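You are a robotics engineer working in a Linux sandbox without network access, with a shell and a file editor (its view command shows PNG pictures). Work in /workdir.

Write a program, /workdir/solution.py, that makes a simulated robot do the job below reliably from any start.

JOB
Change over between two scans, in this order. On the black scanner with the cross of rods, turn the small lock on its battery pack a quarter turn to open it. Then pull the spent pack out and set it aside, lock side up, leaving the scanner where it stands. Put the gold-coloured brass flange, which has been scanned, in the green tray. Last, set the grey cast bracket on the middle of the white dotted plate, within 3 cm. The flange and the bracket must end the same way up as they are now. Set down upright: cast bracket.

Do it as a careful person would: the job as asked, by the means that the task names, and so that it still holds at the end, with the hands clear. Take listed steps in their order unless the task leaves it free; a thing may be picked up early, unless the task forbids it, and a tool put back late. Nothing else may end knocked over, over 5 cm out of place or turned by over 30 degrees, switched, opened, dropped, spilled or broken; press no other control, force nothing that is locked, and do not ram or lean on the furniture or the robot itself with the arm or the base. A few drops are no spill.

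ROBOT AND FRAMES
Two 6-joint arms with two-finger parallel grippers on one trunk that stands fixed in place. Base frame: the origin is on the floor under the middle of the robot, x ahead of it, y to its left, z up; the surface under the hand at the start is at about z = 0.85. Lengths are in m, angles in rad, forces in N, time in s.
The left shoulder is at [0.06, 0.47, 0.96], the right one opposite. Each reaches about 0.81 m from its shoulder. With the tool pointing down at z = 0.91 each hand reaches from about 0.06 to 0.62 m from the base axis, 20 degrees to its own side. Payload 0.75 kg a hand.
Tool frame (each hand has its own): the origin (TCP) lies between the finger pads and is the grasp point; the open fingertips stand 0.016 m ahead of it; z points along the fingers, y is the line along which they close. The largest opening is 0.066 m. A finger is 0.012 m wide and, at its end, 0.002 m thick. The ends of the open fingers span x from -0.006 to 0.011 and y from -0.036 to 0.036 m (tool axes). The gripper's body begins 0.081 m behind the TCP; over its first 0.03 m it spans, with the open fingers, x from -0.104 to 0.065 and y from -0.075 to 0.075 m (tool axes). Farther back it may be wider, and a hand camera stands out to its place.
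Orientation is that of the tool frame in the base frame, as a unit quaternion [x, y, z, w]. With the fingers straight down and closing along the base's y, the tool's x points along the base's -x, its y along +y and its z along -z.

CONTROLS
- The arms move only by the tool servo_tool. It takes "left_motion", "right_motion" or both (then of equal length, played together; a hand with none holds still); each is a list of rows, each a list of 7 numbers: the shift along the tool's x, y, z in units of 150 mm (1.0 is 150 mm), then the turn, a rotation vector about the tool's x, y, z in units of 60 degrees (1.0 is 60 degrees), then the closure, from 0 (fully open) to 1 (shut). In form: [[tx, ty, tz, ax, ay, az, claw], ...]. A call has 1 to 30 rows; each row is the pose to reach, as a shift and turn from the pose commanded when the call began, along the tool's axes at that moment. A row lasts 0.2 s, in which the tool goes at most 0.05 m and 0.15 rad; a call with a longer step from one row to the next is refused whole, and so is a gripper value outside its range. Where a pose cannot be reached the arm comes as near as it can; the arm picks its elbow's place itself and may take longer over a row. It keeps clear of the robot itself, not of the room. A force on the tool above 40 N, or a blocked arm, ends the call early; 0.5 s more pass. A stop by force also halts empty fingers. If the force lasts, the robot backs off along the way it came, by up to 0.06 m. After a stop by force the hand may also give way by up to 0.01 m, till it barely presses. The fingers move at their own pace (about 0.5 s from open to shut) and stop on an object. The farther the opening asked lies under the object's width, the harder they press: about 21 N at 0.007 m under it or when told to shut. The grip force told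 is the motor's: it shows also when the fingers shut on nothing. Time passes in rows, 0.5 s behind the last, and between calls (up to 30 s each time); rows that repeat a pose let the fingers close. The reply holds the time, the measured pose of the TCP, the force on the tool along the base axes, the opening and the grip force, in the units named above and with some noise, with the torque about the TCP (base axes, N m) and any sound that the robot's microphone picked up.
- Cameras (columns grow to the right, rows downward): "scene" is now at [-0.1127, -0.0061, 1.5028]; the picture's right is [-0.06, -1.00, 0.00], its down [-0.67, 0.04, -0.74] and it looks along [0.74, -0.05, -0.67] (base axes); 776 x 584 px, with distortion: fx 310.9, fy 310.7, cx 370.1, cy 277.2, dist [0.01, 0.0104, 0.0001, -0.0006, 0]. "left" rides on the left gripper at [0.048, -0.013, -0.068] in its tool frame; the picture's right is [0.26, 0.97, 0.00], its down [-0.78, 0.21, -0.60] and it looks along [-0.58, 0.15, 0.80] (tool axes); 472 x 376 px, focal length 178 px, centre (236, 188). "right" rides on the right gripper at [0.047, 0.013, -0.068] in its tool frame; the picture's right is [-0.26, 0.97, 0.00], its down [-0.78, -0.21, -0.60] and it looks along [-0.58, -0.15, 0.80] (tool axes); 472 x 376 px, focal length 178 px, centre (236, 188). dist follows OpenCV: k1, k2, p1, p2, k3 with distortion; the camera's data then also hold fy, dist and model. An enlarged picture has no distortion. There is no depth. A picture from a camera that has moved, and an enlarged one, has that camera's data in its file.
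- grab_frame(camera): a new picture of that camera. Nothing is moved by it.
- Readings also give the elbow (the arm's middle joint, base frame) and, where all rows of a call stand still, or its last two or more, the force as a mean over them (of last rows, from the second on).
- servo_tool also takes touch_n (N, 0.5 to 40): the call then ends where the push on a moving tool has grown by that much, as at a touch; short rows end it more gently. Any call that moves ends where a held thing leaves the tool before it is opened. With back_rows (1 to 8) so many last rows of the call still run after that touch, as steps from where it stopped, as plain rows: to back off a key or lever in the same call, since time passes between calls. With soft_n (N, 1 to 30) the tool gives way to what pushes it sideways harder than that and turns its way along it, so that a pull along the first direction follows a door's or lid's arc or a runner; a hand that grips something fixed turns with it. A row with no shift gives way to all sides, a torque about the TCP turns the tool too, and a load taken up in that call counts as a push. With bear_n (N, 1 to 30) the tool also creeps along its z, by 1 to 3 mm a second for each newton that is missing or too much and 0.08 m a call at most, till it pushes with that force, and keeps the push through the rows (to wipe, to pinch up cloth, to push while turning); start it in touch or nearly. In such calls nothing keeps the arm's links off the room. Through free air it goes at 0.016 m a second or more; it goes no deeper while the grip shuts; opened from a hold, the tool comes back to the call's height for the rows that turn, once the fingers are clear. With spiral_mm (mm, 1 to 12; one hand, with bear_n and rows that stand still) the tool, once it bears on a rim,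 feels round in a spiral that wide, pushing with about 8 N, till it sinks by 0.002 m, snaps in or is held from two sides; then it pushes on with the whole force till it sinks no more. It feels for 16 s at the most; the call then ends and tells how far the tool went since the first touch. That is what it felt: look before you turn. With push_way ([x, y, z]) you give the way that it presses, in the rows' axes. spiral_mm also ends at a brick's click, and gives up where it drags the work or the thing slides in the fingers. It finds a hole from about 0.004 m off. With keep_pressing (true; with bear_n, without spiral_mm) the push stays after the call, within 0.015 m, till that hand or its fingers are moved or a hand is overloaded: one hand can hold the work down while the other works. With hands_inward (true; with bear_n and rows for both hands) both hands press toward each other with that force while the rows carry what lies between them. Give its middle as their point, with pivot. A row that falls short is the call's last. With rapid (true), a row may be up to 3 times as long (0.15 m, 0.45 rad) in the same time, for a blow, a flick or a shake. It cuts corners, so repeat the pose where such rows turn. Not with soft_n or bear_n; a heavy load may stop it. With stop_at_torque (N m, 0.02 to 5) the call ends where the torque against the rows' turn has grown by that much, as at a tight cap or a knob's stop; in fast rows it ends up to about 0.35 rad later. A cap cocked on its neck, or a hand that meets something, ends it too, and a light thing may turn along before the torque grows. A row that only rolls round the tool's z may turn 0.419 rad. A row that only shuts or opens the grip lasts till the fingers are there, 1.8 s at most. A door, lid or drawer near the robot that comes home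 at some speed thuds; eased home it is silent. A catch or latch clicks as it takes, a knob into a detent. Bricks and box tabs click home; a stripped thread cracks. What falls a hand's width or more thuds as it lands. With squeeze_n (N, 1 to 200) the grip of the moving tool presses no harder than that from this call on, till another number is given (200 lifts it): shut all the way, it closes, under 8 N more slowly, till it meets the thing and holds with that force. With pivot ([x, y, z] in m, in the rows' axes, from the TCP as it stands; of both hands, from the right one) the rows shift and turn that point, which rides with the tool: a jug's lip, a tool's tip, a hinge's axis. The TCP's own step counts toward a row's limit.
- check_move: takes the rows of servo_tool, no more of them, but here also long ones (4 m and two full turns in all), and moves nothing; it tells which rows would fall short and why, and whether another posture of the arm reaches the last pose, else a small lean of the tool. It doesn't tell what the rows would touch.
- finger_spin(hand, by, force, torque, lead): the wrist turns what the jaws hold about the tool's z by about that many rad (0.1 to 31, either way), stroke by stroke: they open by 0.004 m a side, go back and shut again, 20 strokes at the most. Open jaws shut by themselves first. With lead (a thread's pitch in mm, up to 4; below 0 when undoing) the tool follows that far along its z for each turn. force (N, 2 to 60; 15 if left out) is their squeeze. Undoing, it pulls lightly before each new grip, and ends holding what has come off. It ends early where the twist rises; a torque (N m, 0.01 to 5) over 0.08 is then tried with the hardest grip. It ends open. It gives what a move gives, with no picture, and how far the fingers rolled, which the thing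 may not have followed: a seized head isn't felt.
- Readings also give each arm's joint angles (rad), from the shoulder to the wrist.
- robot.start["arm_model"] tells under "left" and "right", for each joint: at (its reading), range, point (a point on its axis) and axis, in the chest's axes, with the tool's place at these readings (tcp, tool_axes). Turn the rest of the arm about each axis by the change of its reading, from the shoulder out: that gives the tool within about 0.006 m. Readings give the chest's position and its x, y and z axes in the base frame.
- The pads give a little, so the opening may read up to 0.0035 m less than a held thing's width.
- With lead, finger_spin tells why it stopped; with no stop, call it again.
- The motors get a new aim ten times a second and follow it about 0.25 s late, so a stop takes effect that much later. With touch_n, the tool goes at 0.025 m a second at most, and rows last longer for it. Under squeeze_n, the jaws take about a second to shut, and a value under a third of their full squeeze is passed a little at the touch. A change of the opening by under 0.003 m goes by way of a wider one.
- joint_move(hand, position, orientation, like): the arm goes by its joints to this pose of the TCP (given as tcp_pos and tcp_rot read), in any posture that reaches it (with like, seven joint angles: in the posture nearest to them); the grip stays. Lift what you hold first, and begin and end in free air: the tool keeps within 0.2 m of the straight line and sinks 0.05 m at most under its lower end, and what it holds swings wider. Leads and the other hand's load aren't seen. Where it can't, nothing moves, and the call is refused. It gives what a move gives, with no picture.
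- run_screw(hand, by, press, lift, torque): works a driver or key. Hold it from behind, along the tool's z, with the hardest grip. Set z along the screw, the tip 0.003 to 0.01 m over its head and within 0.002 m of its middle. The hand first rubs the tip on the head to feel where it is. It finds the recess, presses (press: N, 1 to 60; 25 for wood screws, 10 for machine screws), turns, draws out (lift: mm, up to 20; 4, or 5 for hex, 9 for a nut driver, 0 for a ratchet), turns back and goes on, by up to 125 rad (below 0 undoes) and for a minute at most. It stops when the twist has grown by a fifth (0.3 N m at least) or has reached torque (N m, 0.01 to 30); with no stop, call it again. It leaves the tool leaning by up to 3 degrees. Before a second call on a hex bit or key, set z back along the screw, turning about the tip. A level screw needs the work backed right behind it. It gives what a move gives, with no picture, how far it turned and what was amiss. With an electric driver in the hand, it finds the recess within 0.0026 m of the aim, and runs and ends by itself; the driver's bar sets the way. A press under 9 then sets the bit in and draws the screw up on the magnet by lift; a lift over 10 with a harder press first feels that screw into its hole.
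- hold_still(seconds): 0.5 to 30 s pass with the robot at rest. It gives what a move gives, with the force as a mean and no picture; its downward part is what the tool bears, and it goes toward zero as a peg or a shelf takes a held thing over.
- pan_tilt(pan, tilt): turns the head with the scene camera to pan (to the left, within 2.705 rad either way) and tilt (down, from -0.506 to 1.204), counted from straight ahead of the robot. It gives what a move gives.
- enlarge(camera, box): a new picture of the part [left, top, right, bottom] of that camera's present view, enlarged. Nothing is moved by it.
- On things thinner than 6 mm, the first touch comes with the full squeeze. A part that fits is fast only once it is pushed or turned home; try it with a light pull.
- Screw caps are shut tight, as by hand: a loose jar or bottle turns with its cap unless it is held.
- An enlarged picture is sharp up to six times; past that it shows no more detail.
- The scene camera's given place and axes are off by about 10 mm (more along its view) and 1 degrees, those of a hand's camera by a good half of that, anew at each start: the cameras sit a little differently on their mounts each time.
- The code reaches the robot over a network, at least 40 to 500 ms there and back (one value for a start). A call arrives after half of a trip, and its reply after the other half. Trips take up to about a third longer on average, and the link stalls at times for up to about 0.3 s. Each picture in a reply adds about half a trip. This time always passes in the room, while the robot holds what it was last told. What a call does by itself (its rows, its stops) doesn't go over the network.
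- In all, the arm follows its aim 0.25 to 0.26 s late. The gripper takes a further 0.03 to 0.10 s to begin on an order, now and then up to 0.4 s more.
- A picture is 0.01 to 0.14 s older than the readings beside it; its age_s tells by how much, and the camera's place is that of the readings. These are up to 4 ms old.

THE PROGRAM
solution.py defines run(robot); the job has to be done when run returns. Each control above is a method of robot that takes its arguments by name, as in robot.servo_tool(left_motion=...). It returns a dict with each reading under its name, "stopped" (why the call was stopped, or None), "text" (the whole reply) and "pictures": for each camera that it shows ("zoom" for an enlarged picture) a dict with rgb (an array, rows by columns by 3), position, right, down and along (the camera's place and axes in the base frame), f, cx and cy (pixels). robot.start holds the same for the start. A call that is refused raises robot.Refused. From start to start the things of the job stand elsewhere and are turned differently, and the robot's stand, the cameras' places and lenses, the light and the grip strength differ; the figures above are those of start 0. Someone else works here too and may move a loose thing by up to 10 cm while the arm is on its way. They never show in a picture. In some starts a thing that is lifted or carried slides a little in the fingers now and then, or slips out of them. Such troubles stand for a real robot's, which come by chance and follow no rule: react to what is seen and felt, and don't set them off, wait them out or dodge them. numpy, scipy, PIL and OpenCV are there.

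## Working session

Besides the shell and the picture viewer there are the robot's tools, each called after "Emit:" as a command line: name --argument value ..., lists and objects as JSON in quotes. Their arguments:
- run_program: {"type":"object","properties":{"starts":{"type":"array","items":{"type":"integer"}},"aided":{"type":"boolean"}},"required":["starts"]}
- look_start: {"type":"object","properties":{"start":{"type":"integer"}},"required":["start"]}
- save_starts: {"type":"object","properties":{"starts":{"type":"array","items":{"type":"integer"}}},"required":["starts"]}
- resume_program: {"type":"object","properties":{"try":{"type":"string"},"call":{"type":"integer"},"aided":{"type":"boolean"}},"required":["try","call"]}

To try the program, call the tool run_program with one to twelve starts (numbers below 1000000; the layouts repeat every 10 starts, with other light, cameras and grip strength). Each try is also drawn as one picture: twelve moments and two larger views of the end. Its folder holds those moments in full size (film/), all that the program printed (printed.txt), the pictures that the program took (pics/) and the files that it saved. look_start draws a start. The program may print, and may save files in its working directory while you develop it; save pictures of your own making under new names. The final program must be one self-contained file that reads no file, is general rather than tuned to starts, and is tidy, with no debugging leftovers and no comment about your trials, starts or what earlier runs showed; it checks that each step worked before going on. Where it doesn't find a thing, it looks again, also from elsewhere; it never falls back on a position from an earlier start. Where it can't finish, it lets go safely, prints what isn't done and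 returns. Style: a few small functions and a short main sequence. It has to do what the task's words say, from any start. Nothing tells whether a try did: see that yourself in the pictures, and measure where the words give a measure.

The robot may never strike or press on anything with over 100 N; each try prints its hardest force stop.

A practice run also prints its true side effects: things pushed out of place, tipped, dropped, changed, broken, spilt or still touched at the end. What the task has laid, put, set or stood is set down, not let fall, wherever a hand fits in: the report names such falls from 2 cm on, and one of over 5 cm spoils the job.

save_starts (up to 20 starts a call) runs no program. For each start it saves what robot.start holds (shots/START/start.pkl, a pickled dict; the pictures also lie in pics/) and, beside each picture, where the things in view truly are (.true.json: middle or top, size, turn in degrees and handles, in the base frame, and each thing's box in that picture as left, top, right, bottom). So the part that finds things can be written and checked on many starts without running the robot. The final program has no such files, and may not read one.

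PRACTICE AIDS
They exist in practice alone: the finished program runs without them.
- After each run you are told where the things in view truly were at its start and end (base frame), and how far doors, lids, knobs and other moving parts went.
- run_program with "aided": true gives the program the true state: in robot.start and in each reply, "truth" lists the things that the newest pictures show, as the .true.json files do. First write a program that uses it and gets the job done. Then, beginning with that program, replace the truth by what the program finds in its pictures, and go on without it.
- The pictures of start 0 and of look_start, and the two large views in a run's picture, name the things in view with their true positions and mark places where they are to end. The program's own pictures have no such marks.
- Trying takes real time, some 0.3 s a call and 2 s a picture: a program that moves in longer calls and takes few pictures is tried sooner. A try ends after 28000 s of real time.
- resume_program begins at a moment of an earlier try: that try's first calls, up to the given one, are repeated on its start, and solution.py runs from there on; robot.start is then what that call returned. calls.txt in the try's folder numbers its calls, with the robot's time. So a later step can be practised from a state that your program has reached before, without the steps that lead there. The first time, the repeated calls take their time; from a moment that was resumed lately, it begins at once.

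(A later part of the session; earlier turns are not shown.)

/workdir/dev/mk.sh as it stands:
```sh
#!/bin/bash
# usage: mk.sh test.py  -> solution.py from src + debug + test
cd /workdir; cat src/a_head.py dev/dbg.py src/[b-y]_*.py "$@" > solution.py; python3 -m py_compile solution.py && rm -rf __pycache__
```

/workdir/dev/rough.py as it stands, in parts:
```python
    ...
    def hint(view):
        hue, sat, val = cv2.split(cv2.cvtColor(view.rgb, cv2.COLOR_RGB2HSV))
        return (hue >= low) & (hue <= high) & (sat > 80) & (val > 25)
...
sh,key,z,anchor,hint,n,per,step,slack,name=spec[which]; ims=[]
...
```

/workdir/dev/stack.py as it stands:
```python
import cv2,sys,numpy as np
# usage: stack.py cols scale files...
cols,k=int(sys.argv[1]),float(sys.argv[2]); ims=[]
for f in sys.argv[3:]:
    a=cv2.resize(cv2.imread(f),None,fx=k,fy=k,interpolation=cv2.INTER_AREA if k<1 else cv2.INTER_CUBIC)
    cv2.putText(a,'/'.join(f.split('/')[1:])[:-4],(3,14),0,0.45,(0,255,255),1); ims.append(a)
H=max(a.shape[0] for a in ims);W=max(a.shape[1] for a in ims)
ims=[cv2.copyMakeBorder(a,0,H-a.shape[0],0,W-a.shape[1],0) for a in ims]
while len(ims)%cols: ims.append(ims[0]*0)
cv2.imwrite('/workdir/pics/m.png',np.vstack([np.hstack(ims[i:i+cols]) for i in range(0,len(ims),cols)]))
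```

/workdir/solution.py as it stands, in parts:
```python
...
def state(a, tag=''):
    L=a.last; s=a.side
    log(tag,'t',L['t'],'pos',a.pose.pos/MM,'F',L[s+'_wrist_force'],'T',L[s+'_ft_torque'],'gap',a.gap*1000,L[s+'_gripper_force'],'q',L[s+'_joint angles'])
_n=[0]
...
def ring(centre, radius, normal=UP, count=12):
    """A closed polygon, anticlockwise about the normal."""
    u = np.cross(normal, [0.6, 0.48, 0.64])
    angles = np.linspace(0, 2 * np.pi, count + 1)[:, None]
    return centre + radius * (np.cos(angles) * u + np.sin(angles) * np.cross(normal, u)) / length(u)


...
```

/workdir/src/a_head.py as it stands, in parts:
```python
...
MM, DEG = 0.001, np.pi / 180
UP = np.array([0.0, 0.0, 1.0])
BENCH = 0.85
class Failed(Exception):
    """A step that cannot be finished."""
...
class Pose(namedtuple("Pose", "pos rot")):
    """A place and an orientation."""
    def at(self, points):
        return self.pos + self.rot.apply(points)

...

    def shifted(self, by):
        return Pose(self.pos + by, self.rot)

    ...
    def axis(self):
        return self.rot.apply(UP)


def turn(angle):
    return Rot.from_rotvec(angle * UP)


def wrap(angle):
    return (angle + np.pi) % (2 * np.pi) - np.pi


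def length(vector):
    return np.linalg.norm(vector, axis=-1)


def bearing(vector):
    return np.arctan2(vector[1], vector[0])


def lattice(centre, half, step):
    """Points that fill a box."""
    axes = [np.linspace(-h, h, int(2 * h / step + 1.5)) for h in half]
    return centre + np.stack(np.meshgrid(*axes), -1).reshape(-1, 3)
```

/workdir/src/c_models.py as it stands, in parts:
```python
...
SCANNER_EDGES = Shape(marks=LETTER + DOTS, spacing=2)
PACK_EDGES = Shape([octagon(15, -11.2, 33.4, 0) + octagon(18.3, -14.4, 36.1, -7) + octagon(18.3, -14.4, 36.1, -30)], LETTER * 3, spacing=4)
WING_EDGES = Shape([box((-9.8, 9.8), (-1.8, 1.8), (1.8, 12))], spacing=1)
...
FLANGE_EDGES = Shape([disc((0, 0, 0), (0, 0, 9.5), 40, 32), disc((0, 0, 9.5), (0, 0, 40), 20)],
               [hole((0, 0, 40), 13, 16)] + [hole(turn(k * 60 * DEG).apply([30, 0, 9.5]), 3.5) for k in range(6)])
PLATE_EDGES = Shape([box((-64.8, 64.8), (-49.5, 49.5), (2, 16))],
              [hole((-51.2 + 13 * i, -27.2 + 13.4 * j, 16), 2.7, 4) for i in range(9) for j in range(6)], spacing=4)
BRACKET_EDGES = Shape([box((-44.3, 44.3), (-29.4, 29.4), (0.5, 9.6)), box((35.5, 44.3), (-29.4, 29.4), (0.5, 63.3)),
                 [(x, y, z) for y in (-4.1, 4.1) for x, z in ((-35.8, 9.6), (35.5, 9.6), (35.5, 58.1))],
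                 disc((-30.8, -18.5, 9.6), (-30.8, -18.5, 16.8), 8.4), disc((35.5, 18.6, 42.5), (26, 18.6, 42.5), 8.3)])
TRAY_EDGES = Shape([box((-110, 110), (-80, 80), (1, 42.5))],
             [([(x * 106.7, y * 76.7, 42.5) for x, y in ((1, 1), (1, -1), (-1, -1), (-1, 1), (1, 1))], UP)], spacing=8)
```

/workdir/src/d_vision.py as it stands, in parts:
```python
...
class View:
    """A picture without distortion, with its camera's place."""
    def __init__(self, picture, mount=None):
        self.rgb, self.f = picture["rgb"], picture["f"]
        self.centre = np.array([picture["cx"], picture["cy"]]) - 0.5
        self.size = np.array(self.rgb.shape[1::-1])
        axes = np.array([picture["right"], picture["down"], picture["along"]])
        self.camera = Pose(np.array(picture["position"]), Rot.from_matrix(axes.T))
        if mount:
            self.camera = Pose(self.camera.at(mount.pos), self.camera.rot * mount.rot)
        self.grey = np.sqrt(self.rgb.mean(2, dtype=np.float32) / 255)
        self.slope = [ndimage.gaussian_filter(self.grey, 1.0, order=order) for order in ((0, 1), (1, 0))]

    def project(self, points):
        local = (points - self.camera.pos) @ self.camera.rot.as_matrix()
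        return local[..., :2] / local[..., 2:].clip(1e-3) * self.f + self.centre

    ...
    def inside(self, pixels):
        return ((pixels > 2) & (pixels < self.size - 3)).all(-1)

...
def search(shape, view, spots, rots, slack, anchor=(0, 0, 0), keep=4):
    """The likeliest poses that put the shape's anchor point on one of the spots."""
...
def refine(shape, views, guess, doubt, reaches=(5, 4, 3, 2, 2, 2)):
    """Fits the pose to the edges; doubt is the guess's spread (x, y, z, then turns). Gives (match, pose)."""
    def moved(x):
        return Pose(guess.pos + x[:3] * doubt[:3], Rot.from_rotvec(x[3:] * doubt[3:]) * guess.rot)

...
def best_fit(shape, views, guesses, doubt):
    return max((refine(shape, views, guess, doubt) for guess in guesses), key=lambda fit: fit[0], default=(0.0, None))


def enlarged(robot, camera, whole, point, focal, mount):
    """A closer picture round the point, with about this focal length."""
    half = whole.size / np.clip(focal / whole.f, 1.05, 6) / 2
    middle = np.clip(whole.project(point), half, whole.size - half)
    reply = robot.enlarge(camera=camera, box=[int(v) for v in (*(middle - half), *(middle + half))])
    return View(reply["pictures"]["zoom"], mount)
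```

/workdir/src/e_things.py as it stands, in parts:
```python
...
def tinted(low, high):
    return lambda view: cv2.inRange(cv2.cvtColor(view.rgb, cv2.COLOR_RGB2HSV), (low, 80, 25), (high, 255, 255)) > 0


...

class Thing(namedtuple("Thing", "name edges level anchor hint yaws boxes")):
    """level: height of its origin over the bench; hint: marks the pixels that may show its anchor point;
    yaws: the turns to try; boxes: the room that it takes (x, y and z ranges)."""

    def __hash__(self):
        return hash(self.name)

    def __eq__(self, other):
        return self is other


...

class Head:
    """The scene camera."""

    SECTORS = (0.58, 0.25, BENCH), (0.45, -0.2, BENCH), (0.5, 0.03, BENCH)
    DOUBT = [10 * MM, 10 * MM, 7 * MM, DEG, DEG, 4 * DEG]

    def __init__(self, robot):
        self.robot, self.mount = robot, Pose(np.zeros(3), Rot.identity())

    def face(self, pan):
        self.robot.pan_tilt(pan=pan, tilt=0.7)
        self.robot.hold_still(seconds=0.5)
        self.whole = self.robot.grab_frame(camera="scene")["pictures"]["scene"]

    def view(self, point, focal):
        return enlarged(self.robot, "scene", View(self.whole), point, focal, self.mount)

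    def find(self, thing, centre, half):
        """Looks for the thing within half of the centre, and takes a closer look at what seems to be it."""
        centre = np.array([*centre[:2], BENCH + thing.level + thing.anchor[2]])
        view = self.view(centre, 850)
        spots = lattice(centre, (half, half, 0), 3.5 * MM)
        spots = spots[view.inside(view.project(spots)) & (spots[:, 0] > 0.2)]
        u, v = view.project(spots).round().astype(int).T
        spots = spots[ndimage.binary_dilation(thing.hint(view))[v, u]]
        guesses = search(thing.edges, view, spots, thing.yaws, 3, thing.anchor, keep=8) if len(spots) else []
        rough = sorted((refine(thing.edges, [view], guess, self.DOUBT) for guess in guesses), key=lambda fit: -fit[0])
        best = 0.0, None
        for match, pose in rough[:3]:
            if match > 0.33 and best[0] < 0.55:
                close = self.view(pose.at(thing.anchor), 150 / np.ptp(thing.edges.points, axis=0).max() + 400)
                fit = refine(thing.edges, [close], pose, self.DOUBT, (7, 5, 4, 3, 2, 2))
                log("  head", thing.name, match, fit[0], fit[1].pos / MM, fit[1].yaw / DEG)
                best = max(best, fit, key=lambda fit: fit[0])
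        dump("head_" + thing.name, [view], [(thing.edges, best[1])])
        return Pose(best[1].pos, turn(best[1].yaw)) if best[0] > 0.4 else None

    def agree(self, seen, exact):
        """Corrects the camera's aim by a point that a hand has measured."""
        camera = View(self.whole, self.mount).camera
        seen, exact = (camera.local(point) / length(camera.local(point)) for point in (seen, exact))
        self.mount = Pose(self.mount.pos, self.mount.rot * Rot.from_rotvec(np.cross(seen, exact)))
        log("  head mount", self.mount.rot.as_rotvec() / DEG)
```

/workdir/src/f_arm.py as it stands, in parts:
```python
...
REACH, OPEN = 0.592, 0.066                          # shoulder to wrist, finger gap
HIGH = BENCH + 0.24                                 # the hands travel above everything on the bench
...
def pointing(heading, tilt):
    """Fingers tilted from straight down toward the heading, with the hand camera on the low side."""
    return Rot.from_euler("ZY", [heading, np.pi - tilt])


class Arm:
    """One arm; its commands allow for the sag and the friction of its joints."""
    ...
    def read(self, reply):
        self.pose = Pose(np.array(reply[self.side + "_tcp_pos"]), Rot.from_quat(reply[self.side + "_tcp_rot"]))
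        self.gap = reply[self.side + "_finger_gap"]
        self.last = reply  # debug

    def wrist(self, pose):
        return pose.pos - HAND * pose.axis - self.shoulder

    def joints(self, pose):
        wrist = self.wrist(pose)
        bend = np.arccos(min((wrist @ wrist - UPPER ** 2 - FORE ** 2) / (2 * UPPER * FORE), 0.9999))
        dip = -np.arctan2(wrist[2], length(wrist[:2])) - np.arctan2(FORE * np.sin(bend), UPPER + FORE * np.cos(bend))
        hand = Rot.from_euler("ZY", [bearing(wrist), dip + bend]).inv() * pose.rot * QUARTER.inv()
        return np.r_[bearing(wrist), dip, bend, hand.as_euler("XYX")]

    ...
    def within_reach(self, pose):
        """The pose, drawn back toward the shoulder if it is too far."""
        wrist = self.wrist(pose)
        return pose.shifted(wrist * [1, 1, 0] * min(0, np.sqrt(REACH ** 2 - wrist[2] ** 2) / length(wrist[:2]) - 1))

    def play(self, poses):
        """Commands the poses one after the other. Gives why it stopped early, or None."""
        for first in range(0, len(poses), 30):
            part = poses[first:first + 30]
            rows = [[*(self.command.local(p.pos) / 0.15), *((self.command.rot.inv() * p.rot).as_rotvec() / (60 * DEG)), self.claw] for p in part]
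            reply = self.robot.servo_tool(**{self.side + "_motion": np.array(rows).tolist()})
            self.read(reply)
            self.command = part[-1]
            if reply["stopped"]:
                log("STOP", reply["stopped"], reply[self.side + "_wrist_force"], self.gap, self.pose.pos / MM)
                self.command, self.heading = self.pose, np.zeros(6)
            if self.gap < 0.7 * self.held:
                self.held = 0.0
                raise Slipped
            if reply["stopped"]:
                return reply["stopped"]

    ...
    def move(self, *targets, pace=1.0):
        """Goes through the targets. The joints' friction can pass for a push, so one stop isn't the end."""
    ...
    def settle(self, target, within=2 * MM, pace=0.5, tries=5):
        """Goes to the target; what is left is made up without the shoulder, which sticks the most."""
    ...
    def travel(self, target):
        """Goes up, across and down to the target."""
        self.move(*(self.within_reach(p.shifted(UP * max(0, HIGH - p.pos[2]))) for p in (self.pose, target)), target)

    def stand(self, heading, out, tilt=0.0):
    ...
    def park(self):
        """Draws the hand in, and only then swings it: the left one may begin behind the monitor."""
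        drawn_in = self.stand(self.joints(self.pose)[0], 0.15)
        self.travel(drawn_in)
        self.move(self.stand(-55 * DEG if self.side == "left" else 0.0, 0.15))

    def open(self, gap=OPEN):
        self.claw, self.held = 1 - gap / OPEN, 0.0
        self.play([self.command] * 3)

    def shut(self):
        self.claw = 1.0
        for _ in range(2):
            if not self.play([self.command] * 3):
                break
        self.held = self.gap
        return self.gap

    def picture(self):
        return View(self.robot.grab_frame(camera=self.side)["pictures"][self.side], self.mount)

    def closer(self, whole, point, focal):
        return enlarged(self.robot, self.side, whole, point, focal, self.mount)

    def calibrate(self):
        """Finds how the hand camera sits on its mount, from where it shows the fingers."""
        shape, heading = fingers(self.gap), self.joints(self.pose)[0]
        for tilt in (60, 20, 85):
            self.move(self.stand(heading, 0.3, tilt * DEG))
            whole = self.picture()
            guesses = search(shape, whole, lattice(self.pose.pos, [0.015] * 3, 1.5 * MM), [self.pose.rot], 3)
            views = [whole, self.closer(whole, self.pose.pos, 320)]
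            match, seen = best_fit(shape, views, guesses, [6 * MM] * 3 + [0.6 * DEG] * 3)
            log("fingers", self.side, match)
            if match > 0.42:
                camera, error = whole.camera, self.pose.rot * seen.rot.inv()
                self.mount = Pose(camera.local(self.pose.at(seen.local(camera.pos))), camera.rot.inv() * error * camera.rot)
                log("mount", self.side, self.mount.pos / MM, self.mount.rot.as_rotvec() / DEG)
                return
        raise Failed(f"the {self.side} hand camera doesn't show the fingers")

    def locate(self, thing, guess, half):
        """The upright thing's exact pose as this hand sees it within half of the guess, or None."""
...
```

```bash
cd /workdir && python3 - <<'EOF'
s=open('src/e_things.py').read()
i=s.index("class Thing("); j=s.index("class Head:")
s=s[:i]+'''class Thing:
    """level: its origin's height over the bench; hint: marks the pixels that may show its anchor point;
    yaws: the turns to try; boxes: the room it takes; holds: (point, heading of the hand, width) for gripping it."""

    def __init__(self, name, edges, level, anchor, hint, yaws, boxes, holds=()):
        self.name, self.edges, self.hint = name, edges, hint
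        self.level, self.anchor, self.boxes = level * MM, np.array(anchor) * MM, np.array(boxes) * MM
        self.yaws = [turn(yaw * DEG) for yaw in yaws]
        self.holds = [(np.array(point) * MM, heading * DEG, width * MM) for point, heading, width in holds]


SCANNER = Thing("scanner", SCANNER_EDGES, 137, (0, 17, 0), white_on_dark, range(0, 360, 5),
                [[(-87, 87), (-120, 40), (-137, -25)], [(-10, 10), (-113, -93), (-25, 43)]])
PACK = Thing("battery pack", PACK_EDGES, 30, (0, 17, 0), white_on_dark, range(0, 360, 10), [[(-19, 19), (-15, 36), (-30, 12)]],
             [((0, 11, -12.5), 0, 50), ((0, 11, -12.5), 180, 50), ((0, 11, -12.5), -90, 36), ((0, 11, -12.5), 90, 36), ((0, 18, -12.5), 90, 36)])
FLANGE = Thing("flange", FLANGE_EDGES, 0, (0, 0, 20), tinted(12, 32), range(0, 60, 15), [[(-40, 40), (-40, 40), (0, 40)]],
               [((0, 0, 25), heading, 40) for heading in range(0, 360, 20)])
BRACKET = Thing("bracket", BRACKET_EDGES, 0, (10, 0, 20), near_edges, range(0, 360, 10), [[(-45, 45), (-30, 30), (0, 64)]],
                [((13, 0, 27), 0, 8)])
PLATE = Thing("plate", PLATE_EDGES, 0, (0, 0, 16), near_edges, range(0, 180, 6), [[(-65, 65), (-50, 50), (0, 16)]])
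TRAY = Thing("tray", TRAY_EDGES, 0, (0, 0, 30), tinted(42, 85), range(0, 180, 4),
             [[(-110, 110), (-80, 80), (0, 4)]] + [[xs, (-80, 80), (0, 43)] for xs in ((-110, -106), (106, 110))]
             + [[(-110, 110), ys, (0, 43)] for ys in ((-80, -76), (76, 80))])


'''+'''class Head:
    """The scene camera."""

    DOUBT = [10 * MM, 10 * MM, 8 * MM, DEG, DEG, 4 * DEG]

    def __init__(self, robot):
        self.robot, self.mount, self.whole = robot, Pose(np.zeros(3), Rot.identity()), None

    def face(self, pan):
        self.robot.pan_tilt(pan=pan, tilt=0.7)
        self.robot.hold_still(seconds=0.5)
        self.whole = self.robot.grab_frame(camera="scene")["pictures"]["scene"]

    def view(self, point, focal):
        return enlarged(self.robot, "scene", View(self.whole), point, focal, self.mount)

    def find(self, thing, centres, half):
        """Looks for the thing round these centres, then more closely at what seems to be it. Gives its pose or None."""
        rough, best = [], (0.0, None)
        for x, y, *_ in centres:
            centre = np.array([x, y, BENCH + thing.level + thing.anchor[2] + 5 * MM])
            view = self.view(centre, 850)
            spots = lattice(centre, (half, half, 0), 3.5 * MM)
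            spots = spots[view.inside(view.project(spots))]
            u, v = view.project(spots).round().astype(int).T
            spots = spots[ndimage.binary_dilation(thing.hint(view))[v, u]]
            guesses = search(thing.edges, view, spots, thing.yaws, 3, thing.anchor, keep=6) if len(spots) else []
            rough += [refine(thing.edges, [view], guess, self.DOUBT) for guess in guesses]
        for match, pose in sorted(rough, key=lambda fit: -fit[0])[:3]:
            if match > 0.33 and best[0] < 0.55:
                view = self.view(pose.at(thing.anchor), 1100 if thing is TRAY else 1700)
                fit = refine(thing.edges, [view], pose, self.DOUBT, (7, 5, 4, 3, 2, 2))
                log("  head", thing.name, match, fit[0], fit[1].pos / MM, fit[1].yaw / DEG)
                best = max(best, fit, key=lambda fit: fit[0])
        dump("head_" + thing.name, [view], [(thing.edges, best[1])])
        return Pose(best[1].pos, turn(best[1].yaw)) if best[0] > 0.4 else None

'''+s[s.index("    def agree"):]
open('src/e_things.py','w').write(s)

s=open('src/f_arm.py').read()
s=s.replace('''        self.held = self.gap
        return self.gap
''','''        return self.gap
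''')
s=s.replace('''        """Goes up, across and down to the target."""
        self.move(*(self.within_reach(p.shifted(UP * max(0, HIGH - p.pos[2]))) for p in (self.pose, target)), target)
''','''        """Goes up, across and down to the target, unless that is close by."""
        close = length(target.pos - self.pose.pos) < 0.06 and (target.rot * self.pose.rot.inv()).magnitude() < 20 * DEG
        self.move(*(self.within_reach(p.shifted(UP * max(0, HIGH - p.pos[2]))) for p in (self.pose, target) if not close), target)

    def backed(self, pose, by):
        """The pose from which the fingers come in to this one."""
        return self.within_reach(pose.shifted(by * (0.25 * UP - pose.axis)))
''')
open('src/f_arm.py','w').write(s)
EOF
cat > src/g_plan.py <<'EOF'


# ---------------------------------------------------------------- planning

PAD = np.array([2, 0, 9]) * MM      # the part of the fingers that grips
HAND_POINTS = MM * np.vstack([lattice(centre, half, 14) for centre, half in (
    ((-1, 0, -22), (14, 45, 6)), ((-2, 0, -55), (22, 60, 14)), ((1, 0, -92), (32, 75, 16)),     # fingers and their rail
    ((53, 0, -77), (8, 22, 8)), ((-83, 0, -108), (24, 22, 20)))])                               # cameras


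def clearance(points, room):
    """How near the points come to the room's boxes; below zero inside one."""
    least = np.inf
    for pose, boxes in room:
        local = pose.local(points)[:, None]
        outside = np.maximum(boxes[..., 0] - local, local - boxes[..., 1])
        least = min(least, (length(outside.clip(0)) + outside.max(-1).clip(max=0)).min())
    return least


def strain(arm, pose):
    """Grows as the arm nears its limits."""
    far = length(arm.wrist(pose))
    if far > REACH + 1e-6:
        return np.inf
    q = arm.joints(pose)
    return (max(0, far - 0.56) / 0.02) ** 2 + 0.5 * q[3] ** 2 + 0.05 * q[5] ** 2 if (abs(q[3:]) < (2, 2.1, 2.9)).all() else np.inf


def crowding(pose, room):
    """Grows as the hand nears anything."""
    return (max(0, 0.025 - clearance(pose.at(HAND_POINTS), room)) / 0.008) ** 2


def cheapest(options, extra):
    """Of (cost, option) pairs, the pair that is cheapest with its extra cost, which is slow to work out."""
    best = np.inf, None
    for cost, option in sorted(options, key=lambda pair: pair[0]):
        if cost >= best[0]:
            break
        best = min(best, (cost + extra(option), option), key=lambda pair: pair[0])
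    return best


def pinch(scanner, axis, side, angle):
    """The hand along the axis with its fingertips on the lock's wing, which stands at this angle."""
    across = side * np.cross(axis, turn(scanner.yaw + angle).apply([1, 0, 0]))
    across /= length(across)
    rot = Rot.from_matrix(np.column_stack([np.cross(across, axis), across, axis]))
    height = 3 * MM + abs(rot.apply(np.diag([4, 3, 0]) * MM)[:2, 2]).sum()
    return Pose(scanner.pos + UP * height + axis * [2 * MM, 2 * MM, 0] - rot.apply([2.5 * MM, 0, 16 * MM]), rot)


def plan_pinch(arm, scanner, room):
    """The (axis, side) for turning the lock by a roll of the hand; the wrist keeps right of the monitor."""
    def poses(option):
        return [pinch(scanner, *option, angle * DEG) for angle in (0, 45, 95)]

    options = []
    for aside, tilt, side in itertools.product((10, 20, 30), range(0, 54, 2), (1, -1)):
        option = pointing(bearing(scanner.pos - arm.shoulder) + aside * DEG, tilt * DEG).apply(UP), side
        wraps = np.ptp([arm.joints(pose)[5] for pose in poses(option)]) > np.pi
        options.append((np.inf if wraps else (tilt / 20) ** 2 + max(strain(arm, pose) for pose in poses(option)), option))
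    cost, option = cheapest(options, lambda option: max(crowding(pose, room) for pose in poses(option)))
    log("plan pinch", cost, option and (np.arccos(-option[0][2]) / DEG, bearing(option[0]) / DEG, option[1]), option and [clearance(p.at(HAND_POINTS), room) / MM for p in poses(option)])
    if option is None:
        raise Failed("the lock is out of reach")
    return option


def grips(thing):
    """(cost, hand in the thing's frame, width) for all ways to grip it; the bracket is gripped clear of its wall."""
    for (point, heading, width), tilt in itertools.product(thing.holds, range(16 if thing is BRACKET else 0, 54, 3)):
        for roll in (0, np.pi) if thing is BRACKET else (0,):
            rot = pointing(heading, tilt * DEG) * turn(roll)
            yield (tilt / 25) ** 2 + roll / 4 + (width > 0.045), Pose(point - rot.apply(PAD), rot), width


def puts(arm, pose, take, goals):
    """(cost, hand) for the ways to set a thing, taken like this, on one of the (cost, origin, headroom) goals."""
    lean = bearing(take.rot.apply([-0.01, 0, 1]))
    for (cost, origin, headroom), aside in itertools.product(goals, (-40, -20, 0, 20, 40)):
        twist = turn(bearing(origin - arm.shoulder) + aside * DEG - lean)
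        put = Pose(origin + twist.apply(take.pos - pose.pos), twist * take.rot)
        yield cost + strain(arm, put.shifted(UP * headroom)), put


def plan_grip(arms, thing, pose, goals, room):
    """The (arm, hand in the thing's frame, width) that suits both taking the thing and setting it down."""
    def extra(option):
        take = pose.times(option[1])
        return crowding(take, room) + cheapest(puts(option[0], pose, take, goals), lambda put: crowding(put, room))[0]

    options = [(cost + strain(arm, pose.times(grip).shifted(UP * 0.01)), (arm, grip, width)) for arm in arms for cost, grip, width in grips(thing)]
    cost, option = cheapest(options, extra)
    log("plan grip", thing.name, cost, option and (option[0].side, np.arccos(-option[1].axis[2]) / DEG, bearing(pose.times(option[1]).axis) / DEG, option[2], clearance(pose.times(option[1]).at(HAND_POINTS), room) / MM))
    if option is None:
        raise Failed(f"the {thing.name} is out of reach")
    return option


def route(arm, put, load, room):
    """The lowest way from here to above put on which the hand and its load (points, tool frame) stay clear, or None."""
    start = arm.pose
    about = (arm.joints(put) - arm.joints(start)) @ [1, 0, 0, 0, 0, -1]
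    twist = about + wrap((put.rot * start.rot.inv()).as_rotvec()[2] - about)
    count = 2 + int(max(length(put.pos - start.pos) / 0.03, abs(twist) / 0.25))
    for top in max(start.pos[2], put.pos[2] + 0.02) + np.arange(0, 0.1, 0.01):
        way = [arm.within_reach(Pose(np.r_[(start.pos + part * (put.pos - start.pos))[:2], top], turn(part * twist) * start.rot))
               for part in np.linspace(0, 1, count)]
        if all(clearance(pose.at(load), room) > 0.014 and clearance(pose.at(HAND_POINTS), room) > 0.003 for pose in way):
            smooth = abs(np.diff([arm.joints(pose) for pose in way], axis=0)).max() < 1
            return way if smooth and length((way[-1].pos - put.pos)[:2]) < 0.008 else None
EOF
python3 - <<'EOF'
s=open('/workdir/src/a_head.py').read()
s=s.replace('''    def shifted(self''','''    def times(self, other):
        return Pose(self.at(other.pos), self.rot * other.rot)

    def inverse(self):
        return Pose(self.local(np.zeros(3)), self.rot.inv())

    def shifted(self''')
open('/workdir/src/a_head.py','w').write(s)
s=open('/workdir/src/d_vision.py').read()
s=s.replace("self.camera = Pose(self.camera.at(mount.pos), self.camera.rot * mount.rot)","self.camera = self.camera.times(mount)")
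open('/workdir/src/d_vision.py','w').write(s)
s=open('/workdir/src/f_arm.py').read()
old=s[s.index("                camera, error = whole.camera"):s.index('                log("mount"')]
s=s.replace(old,"                self.mount = whole.camera.inverse().times(self.pose).times(seen.inverse()).times(whole.camera)\n")
open('/workdir/src/f_arm.py','w').write(s)
EOF
cat > src/h_steps.py <<'EOF'


# ---------------------------------------------------------------- the job

class Cell:
    """The robot, and where it last saw each thing."""

    def __init__(self, robot):
        self.head, self.left, self.right = Head(robot), Arm(robot, "left"), Arm(robot, "right")
        self.places = {}

    def glance(self, thing):
        """Looks round the thing's last place; gives None if it doesn't show there."""
        pose = self.head.find(thing, [self.places[thing].pos], 0.14) if thing in self.places else None
        if pose:
            self.places[thing] = pose
        return pose

    def find(self, thing):
        """Where the thing is now: if need be, with the arms out of the way and the head turned."""
        pose = self.glance(thing)
        for pan in (0.1, -0.15, 0.3):
            if not pose:
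                self.left.park()
                self.right.park()
                self.head.face(pan)
                pose = self.head.find(thing, [(0.52, 0.25), (0.5, -0.22)], 0.27)
        if not pose:
            raise Failed(f"the {thing.name} is not to be seen standing on the bench")
        self.places[thing] = pose
        return pose

    def room(self, without=None):
        """What a hand must keep clear of: the things, the bench, and the monitor's side of the scanner."""
        left = self.places[SCANNER].pos[1] + 0.14
        fixed = np.array([[(0.2, 1), (-1, 1), (0, BENCH)], [(0.3, 1), (left, 1), (0, 2)], [(0.2, 0.41), (left - 0.3, 1), (0, BENCH + 0.05)]])
        return [(pose, thing.boxes) for thing, pose in self.places.items() if thing is not without] + [(Pose(np.zeros(3), turn(0)), fixed)]

    def free_spots(self, thing, near):
        """Goals on the bare bench, the cheaper the nearer to this point."""
        room, radius = self.room(thing), 0.035 + abs(thing.boxes[0, :2]).max()
        outline = ring(UP * 0.003, radius)
        spots = [spot for spot in lattice([0.53, 0.05, BENCH], (0.12, 0.39, 0), 0.03) if clearance(spot + np.vstack([outline, UP * 0.003]), room) > 0.001]
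        return [(20 * length((spot - near)[:2]), spot + UP * thing.level, 0.02) for spot in spots]


def approach(cell, thing, plan):
    """Brings a hand close over the thing, following it if it is moved. plan(pose) gives the arm and its pose on the
    thing (in the thing's frame) and may give more. Gives the thing's exact pose and that plan."""
    pose = cell.find(thing)
    for _ in range(5):
        arm, grip, *_ = plan(pose)
        (cell.left if arm is cell.right else cell.right).park()
        arm.travel(arm.backed(pose.times(grip), 0.075))
        seen = cell.glance(thing)
        if seen and length(seen.pos - pose.pos) > 0.025:
            pose = seen
            continue
        pose = arm.locate(thing, seen or pose, 0.055)
        if pose:
            if seen and thing is not PACK:
                cell.head.agree(seen.at(thing.anchor), pose.at(thing.anchor))
            cell.places[thing] = pose
            chosen = plan(pose)
            if chosen[0] is not arm:
                continue
            arm.travel(arm.backed(pose.times(chosen[1]), 0.065))
            arm.settle(arm.backed(pose.times(chosen[1]), 0.032), within=4 * MM)
            pose = arm.locate(thing, pose, 0.008)
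        if pose:
            cell.places[thing] = pose
            return pose, chosen
        arm.park()
        pose = cell.find(thing)
    raise Failed(f"the hand camera doesn't find the {thing.name}")


def lock_angle(arm, scanner):
    """How far the lock's wing is turned from shut."""
    whole = arm.picture()
    close = arm.closer(whole, scanner.pos, 560)
    _, pack = refine(SCANNER.edges, [whole, close], scanner, [4 * MM] * 3 + [3 * DEG] * 3)
    guesses = search(WING_EDGES, close, pack.pos[None], [pack.rot * turn(angle * DEG) for angle in range(-6, 100, 3)], 2)
    match, wing = best_fit(WING_EDGES, [close], guesses, [0.6 * MM] * 3 + [DEG, DEG, 5 * DEG])
    log("  wing", match, wrap(wing.yaw - pack.yaw) / DEG)
    dump("wing", [close], [(WING_EDGES, wing), (SCANNER.edges, pack)])
    return wrap(wing.yaw - pack.yaw)


def open_lock(cell):
    arm = cell.left

    def plan(scanner):
        option = plan_pinch(arm, scanner, cell.room())
        return arm, scanner.inverse().times(pinch(scanner, *option, 0)), option

    for _ in range(5):
        scanner, (_, _, option) = approach(cell, SCANNER, plan)
        angle = lock_angle(arm, scanner)
        if angle > 82 * DEG:
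            return
        poses = [pinch(scanner, *option, a) for a in np.linspace(angle, 93 * DEG, 7)]
        arm.move(arm.backed(poses[0], 0.028))
        arm.open(0.014 + 0.007 * abs(poses[0].rot.apply([0, 1, 0])[2]))
        arm.settle(poses[0].shifted(-0.013 * poses[0].axis), within=1.5 * MM)
        arm.settle(poses[0], within=3 * MM, pace=0.2, tries=1)
        state(arm, "down")
        if 0.001 < arm.shut() < 0.011:
            state(arm, "shut")
            arm.move(*poses[1:], pace=0.5)
        state(arm, "turned")
        arm.open(0.016)
        arm.move(arm.backed(arm.pose, 0.04), pace=0.5)
        arm.open()
        scanner = arm.locate(SCANNER, scanner, 0.012)
        if scanner and lock_angle(arm, scanner) > 82 * DEG:
            cell.places[SCANNER] = scanner
            return
    raise Failed("the lock doesn't open")


def take(cell, thing, arms, goals, seen_as):
    """Grips the thing and lifts it a little. Gives the arm, and its pose in the thing's frame."""
    pose, (arm, grip, width) = approach(cell, seen_as, lambda pose: plan_grip(arms, thing, pose, goals(), cell.room(thing)))
    target = pose.times(grip)
    arm.settle(arm.backed(target, 0.014), within=3 * MM)
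    arm.settle(target, within=3 * MM, pace=0.25, tries=2)
    arm.held, before = width, arm.pose
    arm.shut()
    state(arm, "gripped")
    if arm.gap > width + 0.006:
        raise Slipped
    gripped = arm.pose
    arm.move(*(arm.within_reach(gripped.shifted(UP * lift)) for lift in (0.01, 0.022)), pace=0.25)
    state(arm, "lifted")
    return arm, pose.inverse().times(Pose(before.pos, gripped.rot))


def set_down(arm, put):
    """Lowers the load till it stands, lets go and draws back."""
    arm.settle(put.shifted(UP * 0.012), within=4 * MM, pace=0.3, tries=2)
    for _ in range(5):
        target = Pose(np.r_[put.pos[:2], min(put.pos[2] - 0.008, arm.pose.pos[2] - 0.012)], put.rot)
        arm.move(target, pace=0.12)
        log("  lowered", (arm.pose.pos - put.pos) / MM, (arm.pose.pos[2] - target.pos[2]) / MM)
        if arm.pose.pos[2] > target.pos[2] + 0.006:
            break
    arm.play([arm.command.shifted(UP * (arm.pose.pos[2] - target.pos[2] - 0.003))])
    arm.open()
    arm.move(arm.backed(arm.pose, 0.03), arm.backed(arm.pose, 0.07), pace=0.5)


def carry(cell, arm, thing, grip, goals, onto):
    """Carries the held thing low over its goal, following that if it is moved. Gives the pose to set it down in."""
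    load = grip.local(thing.edges.points[::3])
    for _ in range(3):
        room, pose = cell.room(thing), arm.pose.times(grip.inverse())
        options = [(cost + crowding(put, room), put) for cost, put in puts(arm, pose, arm.pose, goals()) if cost < np.inf]
        for cost, put in sorted(options, key=lambda pair: pair[0]):
            way = route(arm, put, load, room)
            if way:
                break
        else:
            raise Failed(f"there is no clear way for the {thing.name}")
        log("carry", thing.name, cost, put.times(grip.inverse()).pos / MM, "rise", (way[0].pos[2] - put.pos[2]) / MM, "clear", clearance(put.at(HAND_POINTS), room) / MM)
        arm.move(*way, pace=0.6)
        known = cell.places.get(onto)
        if not onto or not cell.glance(onto) or length((cell.places[onto].pos - known.pos)[:2]) < 0.012:
            break
    return put


def bring(cell, thing, arms, goals, is_there, onto=None):
    """Takes the thing to one of its goals, again and again till it is seen to be there."""
    for _ in range(6):
        try:
            seated = thing is PACK and PACK not in cell.places
            arm, grip = take(cell, thing, arms, goals, SCANNER if seated else thing)
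            cell.places[thing] = arm.pose.times(grip.inverse())
            put = carry(cell, arm, thing, grip, goals, onto)
            set_down(arm, put)
            cell.places[thing] = put.times(grip.inverse())
            pose = arm.locate(thing, cell.places[thing], 0.02)
            if pose and is_there(pose):
                cell.places[thing] = pose
                return
        except Slipped:
            log("SLIPPED", thing.name)
            for arm in arms:
                arm.open()
                arm.park()
    raise Failed(f"the {thing.name} doesn't stay where it belongs")


def remove_pack(cell):
    for thing in (TRAY, PLATE, FLANGE, BRACKET):
        cell.find(thing)
    seat = cell.places[SCANNER].pos
    bring(cell, PACK, [cell.left], lambda: [goal for goal in cell.free_spots(PACK, seat) if length((goal[1] - seat)[:2]) > 0.12],
          lambda pose: abs(pose.pos[2] - BENCH - PACK.level) < 0.015)


def stopovers(cell, thing):
    """Goals within reach of both hands, for when the true goal is too far for the one that holds the thing."""
    return [(cost + 12, *rest) for cost, *rest in cell.free_spots(thing, [0.45, 0, BENCH])]


def move_flange(cell):
    def goals():
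        offsets = lattice(UP * 0.004, (0.045, 0.016, 0), 0.016)
        return [(20 * abs(x) + 60 * abs(y), cell.places[TRAY].at([x, y, z]), 0.055) for x, y, z in offsets] + stopovers(cell, FLANGE)

    cell.find(TRAY)
    bring(cell, FLANGE, [cell.right, cell.left], goals, lambda pose: (abs(cell.places[TRAY].local(pose.pos)) < (0.08, 0.05, 0.025)).all(), TRAY)


def move_bracket(cell):
    def goals():
        return [(0, cell.places[PLATE].at(PLATE.anchor), 0.025)] + stopovers(cell, BRACKET)

    cell.find(PLATE)
    bring(cell, BRACKET, [cell.right], goals, lambda pose: length((pose.pos - cell.places[PLATE].pos)[:2]) < 0.018, PLATE)


def get_ready(cell):
    for arm in (cell.left, cell.right):
        arm.park()
        arm.calibrate()


def run(robot):
    cell = Cell(robot)
    steps = [(get_ready, "getting ready"), (open_lock, "opening the lock"), (remove_pack, "setting the pack aside"),
             (move_flange, "putting the flange in the tray"), (move_bracket, "setting the bracket on the plate")]
    try:
        while steps:
            log("=====", steps[0][1], cell.left.last["t"], cell.right.last["t"])
            steps[0][0](cell)
            steps.pop(0)
    except (Failed, robot.Refused) as trouble:
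        print(f"Stopped, as {trouble}. Not done: {', '.join(name for _, name in steps)}.")
    for arm in (cell.left, cell.right):
        arm.park()
    finish()
EOF
cat > dev/dbg.py <<'EOF'

import pickle, builtins
np.set_printoptions(precision=1, suppress=True, linewidth=200)
_log=[]
def _r(x):
    if isinstance(x,(float,np.floating)): return round(float(x),2)
    if isinstance(x,(list,tuple)): return [_r(y) for y in x]
    return x
def log(*a):
    with open('log.txt','a') as f: builtins.print(*[_r(x) for x in a],file=f)
def finish(): pass
def state(a, tag=''):
    L=a.last; s=a.side
    log('  ',tag,'t',L['t'],'pos',a.pose.pos/MM,'F',L[s+'_wrist_force'],'gap',a.gap*1000,L[s+'_gripper_force'])
_n=[0]
def dump(tag, views, items, k=1.0):
    ims=[]
    for view in views:
        a=(255*(view.rgb[:,:,::-1]/255.)**0.7).astype(np.uint8).copy()
        for (sh,pose),col in zip(items,itertools.cycle([(0,0,255),(0,255,0),(255,0,255),(255,255,0),(0,255,255)])):
            if pose is None: continue
            for u in view.outline(sh,pose)[1]:
                if abs(u).max()<1e4: cv2.circle(a,(int(u[0]*16),int(u[1]*16)),10,col,-1,cv2.LINE_AA,4)
        ims.append(a)
    H=max(a.shape[0] for a in ims)
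    _n[0]+=1; log('    -> d%02d'%_n[0])
    cv2.imwrite('d%02d_%s.jpg'%(_n[0],tag.replace(' ','_')), np.hstack([cv2.copyMakeBorder(a,0,H-a.shape[0],0,0,0) for a in ims]))
EOF
sed -i 's/\[:-4\],(3,14)/[:-4],(3,14)/' dev/stack.py; dev/mk.sh; wc -l solution.py
```

```text
929 solution.py
```

Emit:
run_program --starts '[3]'

```text
start 3: the program ran to its end; ended at 140 s after 97 calls; force stops 0; side effects: none; picture: runs/014_start3/film.png
truly, at the start (base frame, m): scanner battery lock middle [0.586, 0.345, 0.992], turned to 0.0 degrees (shut 0.0, open 90.0); laser scanner middle [0.616, 0.32, 0.939], turned 49.0 degrees; brass flange middle [0.54, -0.09, 0.886], turned 0.0 degrees; pass tray top [0.503, 0.097, 0.854], turned -177.0 degrees; cast bracket middle [0.374, -0.142, 0.882], turned -66.0 degrees; calibration plate middle [0.54, -0.09, 0.858], turned 0.0 degrees; upright monitor middle [0.54, 0.661, 1.185], turned 0.0 degrees; parts tray middle [0.503, 0.097, 0.872], turned -177.0 degrees
truly, at the end (base frame, m): scanner battery lock middle [0.586, 0.347, 0.992], turned to 90.0 degrees (shut 0.0, open 90.0); laser scanner middle [0.617, 0.322, 0.939], turned 52.0 degrees; brass flange middle [0.54, -0.09, 0.886], turned 0.0 degrees; pass tray top [0.503, 0.097, 0.854], turned -177.0 degrees; cast bracket middle [0.374, -0.142, 0.882], turned -66.0 degrees; calibration plate middle [0.54, -0.09, 0.858], turned 0.0 degrees
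truly, parts that move: scanner battery lock turns from 0 (shut) to 90 (open) degrees: 0 at the start, 0 to 90 on the way, 90 at the end; scan button slides from 0 (shut) to 3 (open) mm: -0 at the start, -0 to -0 on the way, -0 at the end; clear button slides from 0 (shut) to 3 (open) mm: -0 at the start, -0 to -0 on the way, -0 at the end; print button slides from 0 (shut) to 3 (open) mm: -0 at the start, -0 to -0 on the way, -0 at the end; mode dial turns from -55 (shut) to 55 (open) degrees: -55 at the start, -55 to -55 on the way, -55 at the end; light button slides from 0 (shut) to 3 (open) mm: -0 at the start, -0 to -0 on the way, -0 at the end
Stopped, as the battery pack is out of reach. Not done: setting the pack aside, putting the flange in the tray, setting the bracket on the plate.
```

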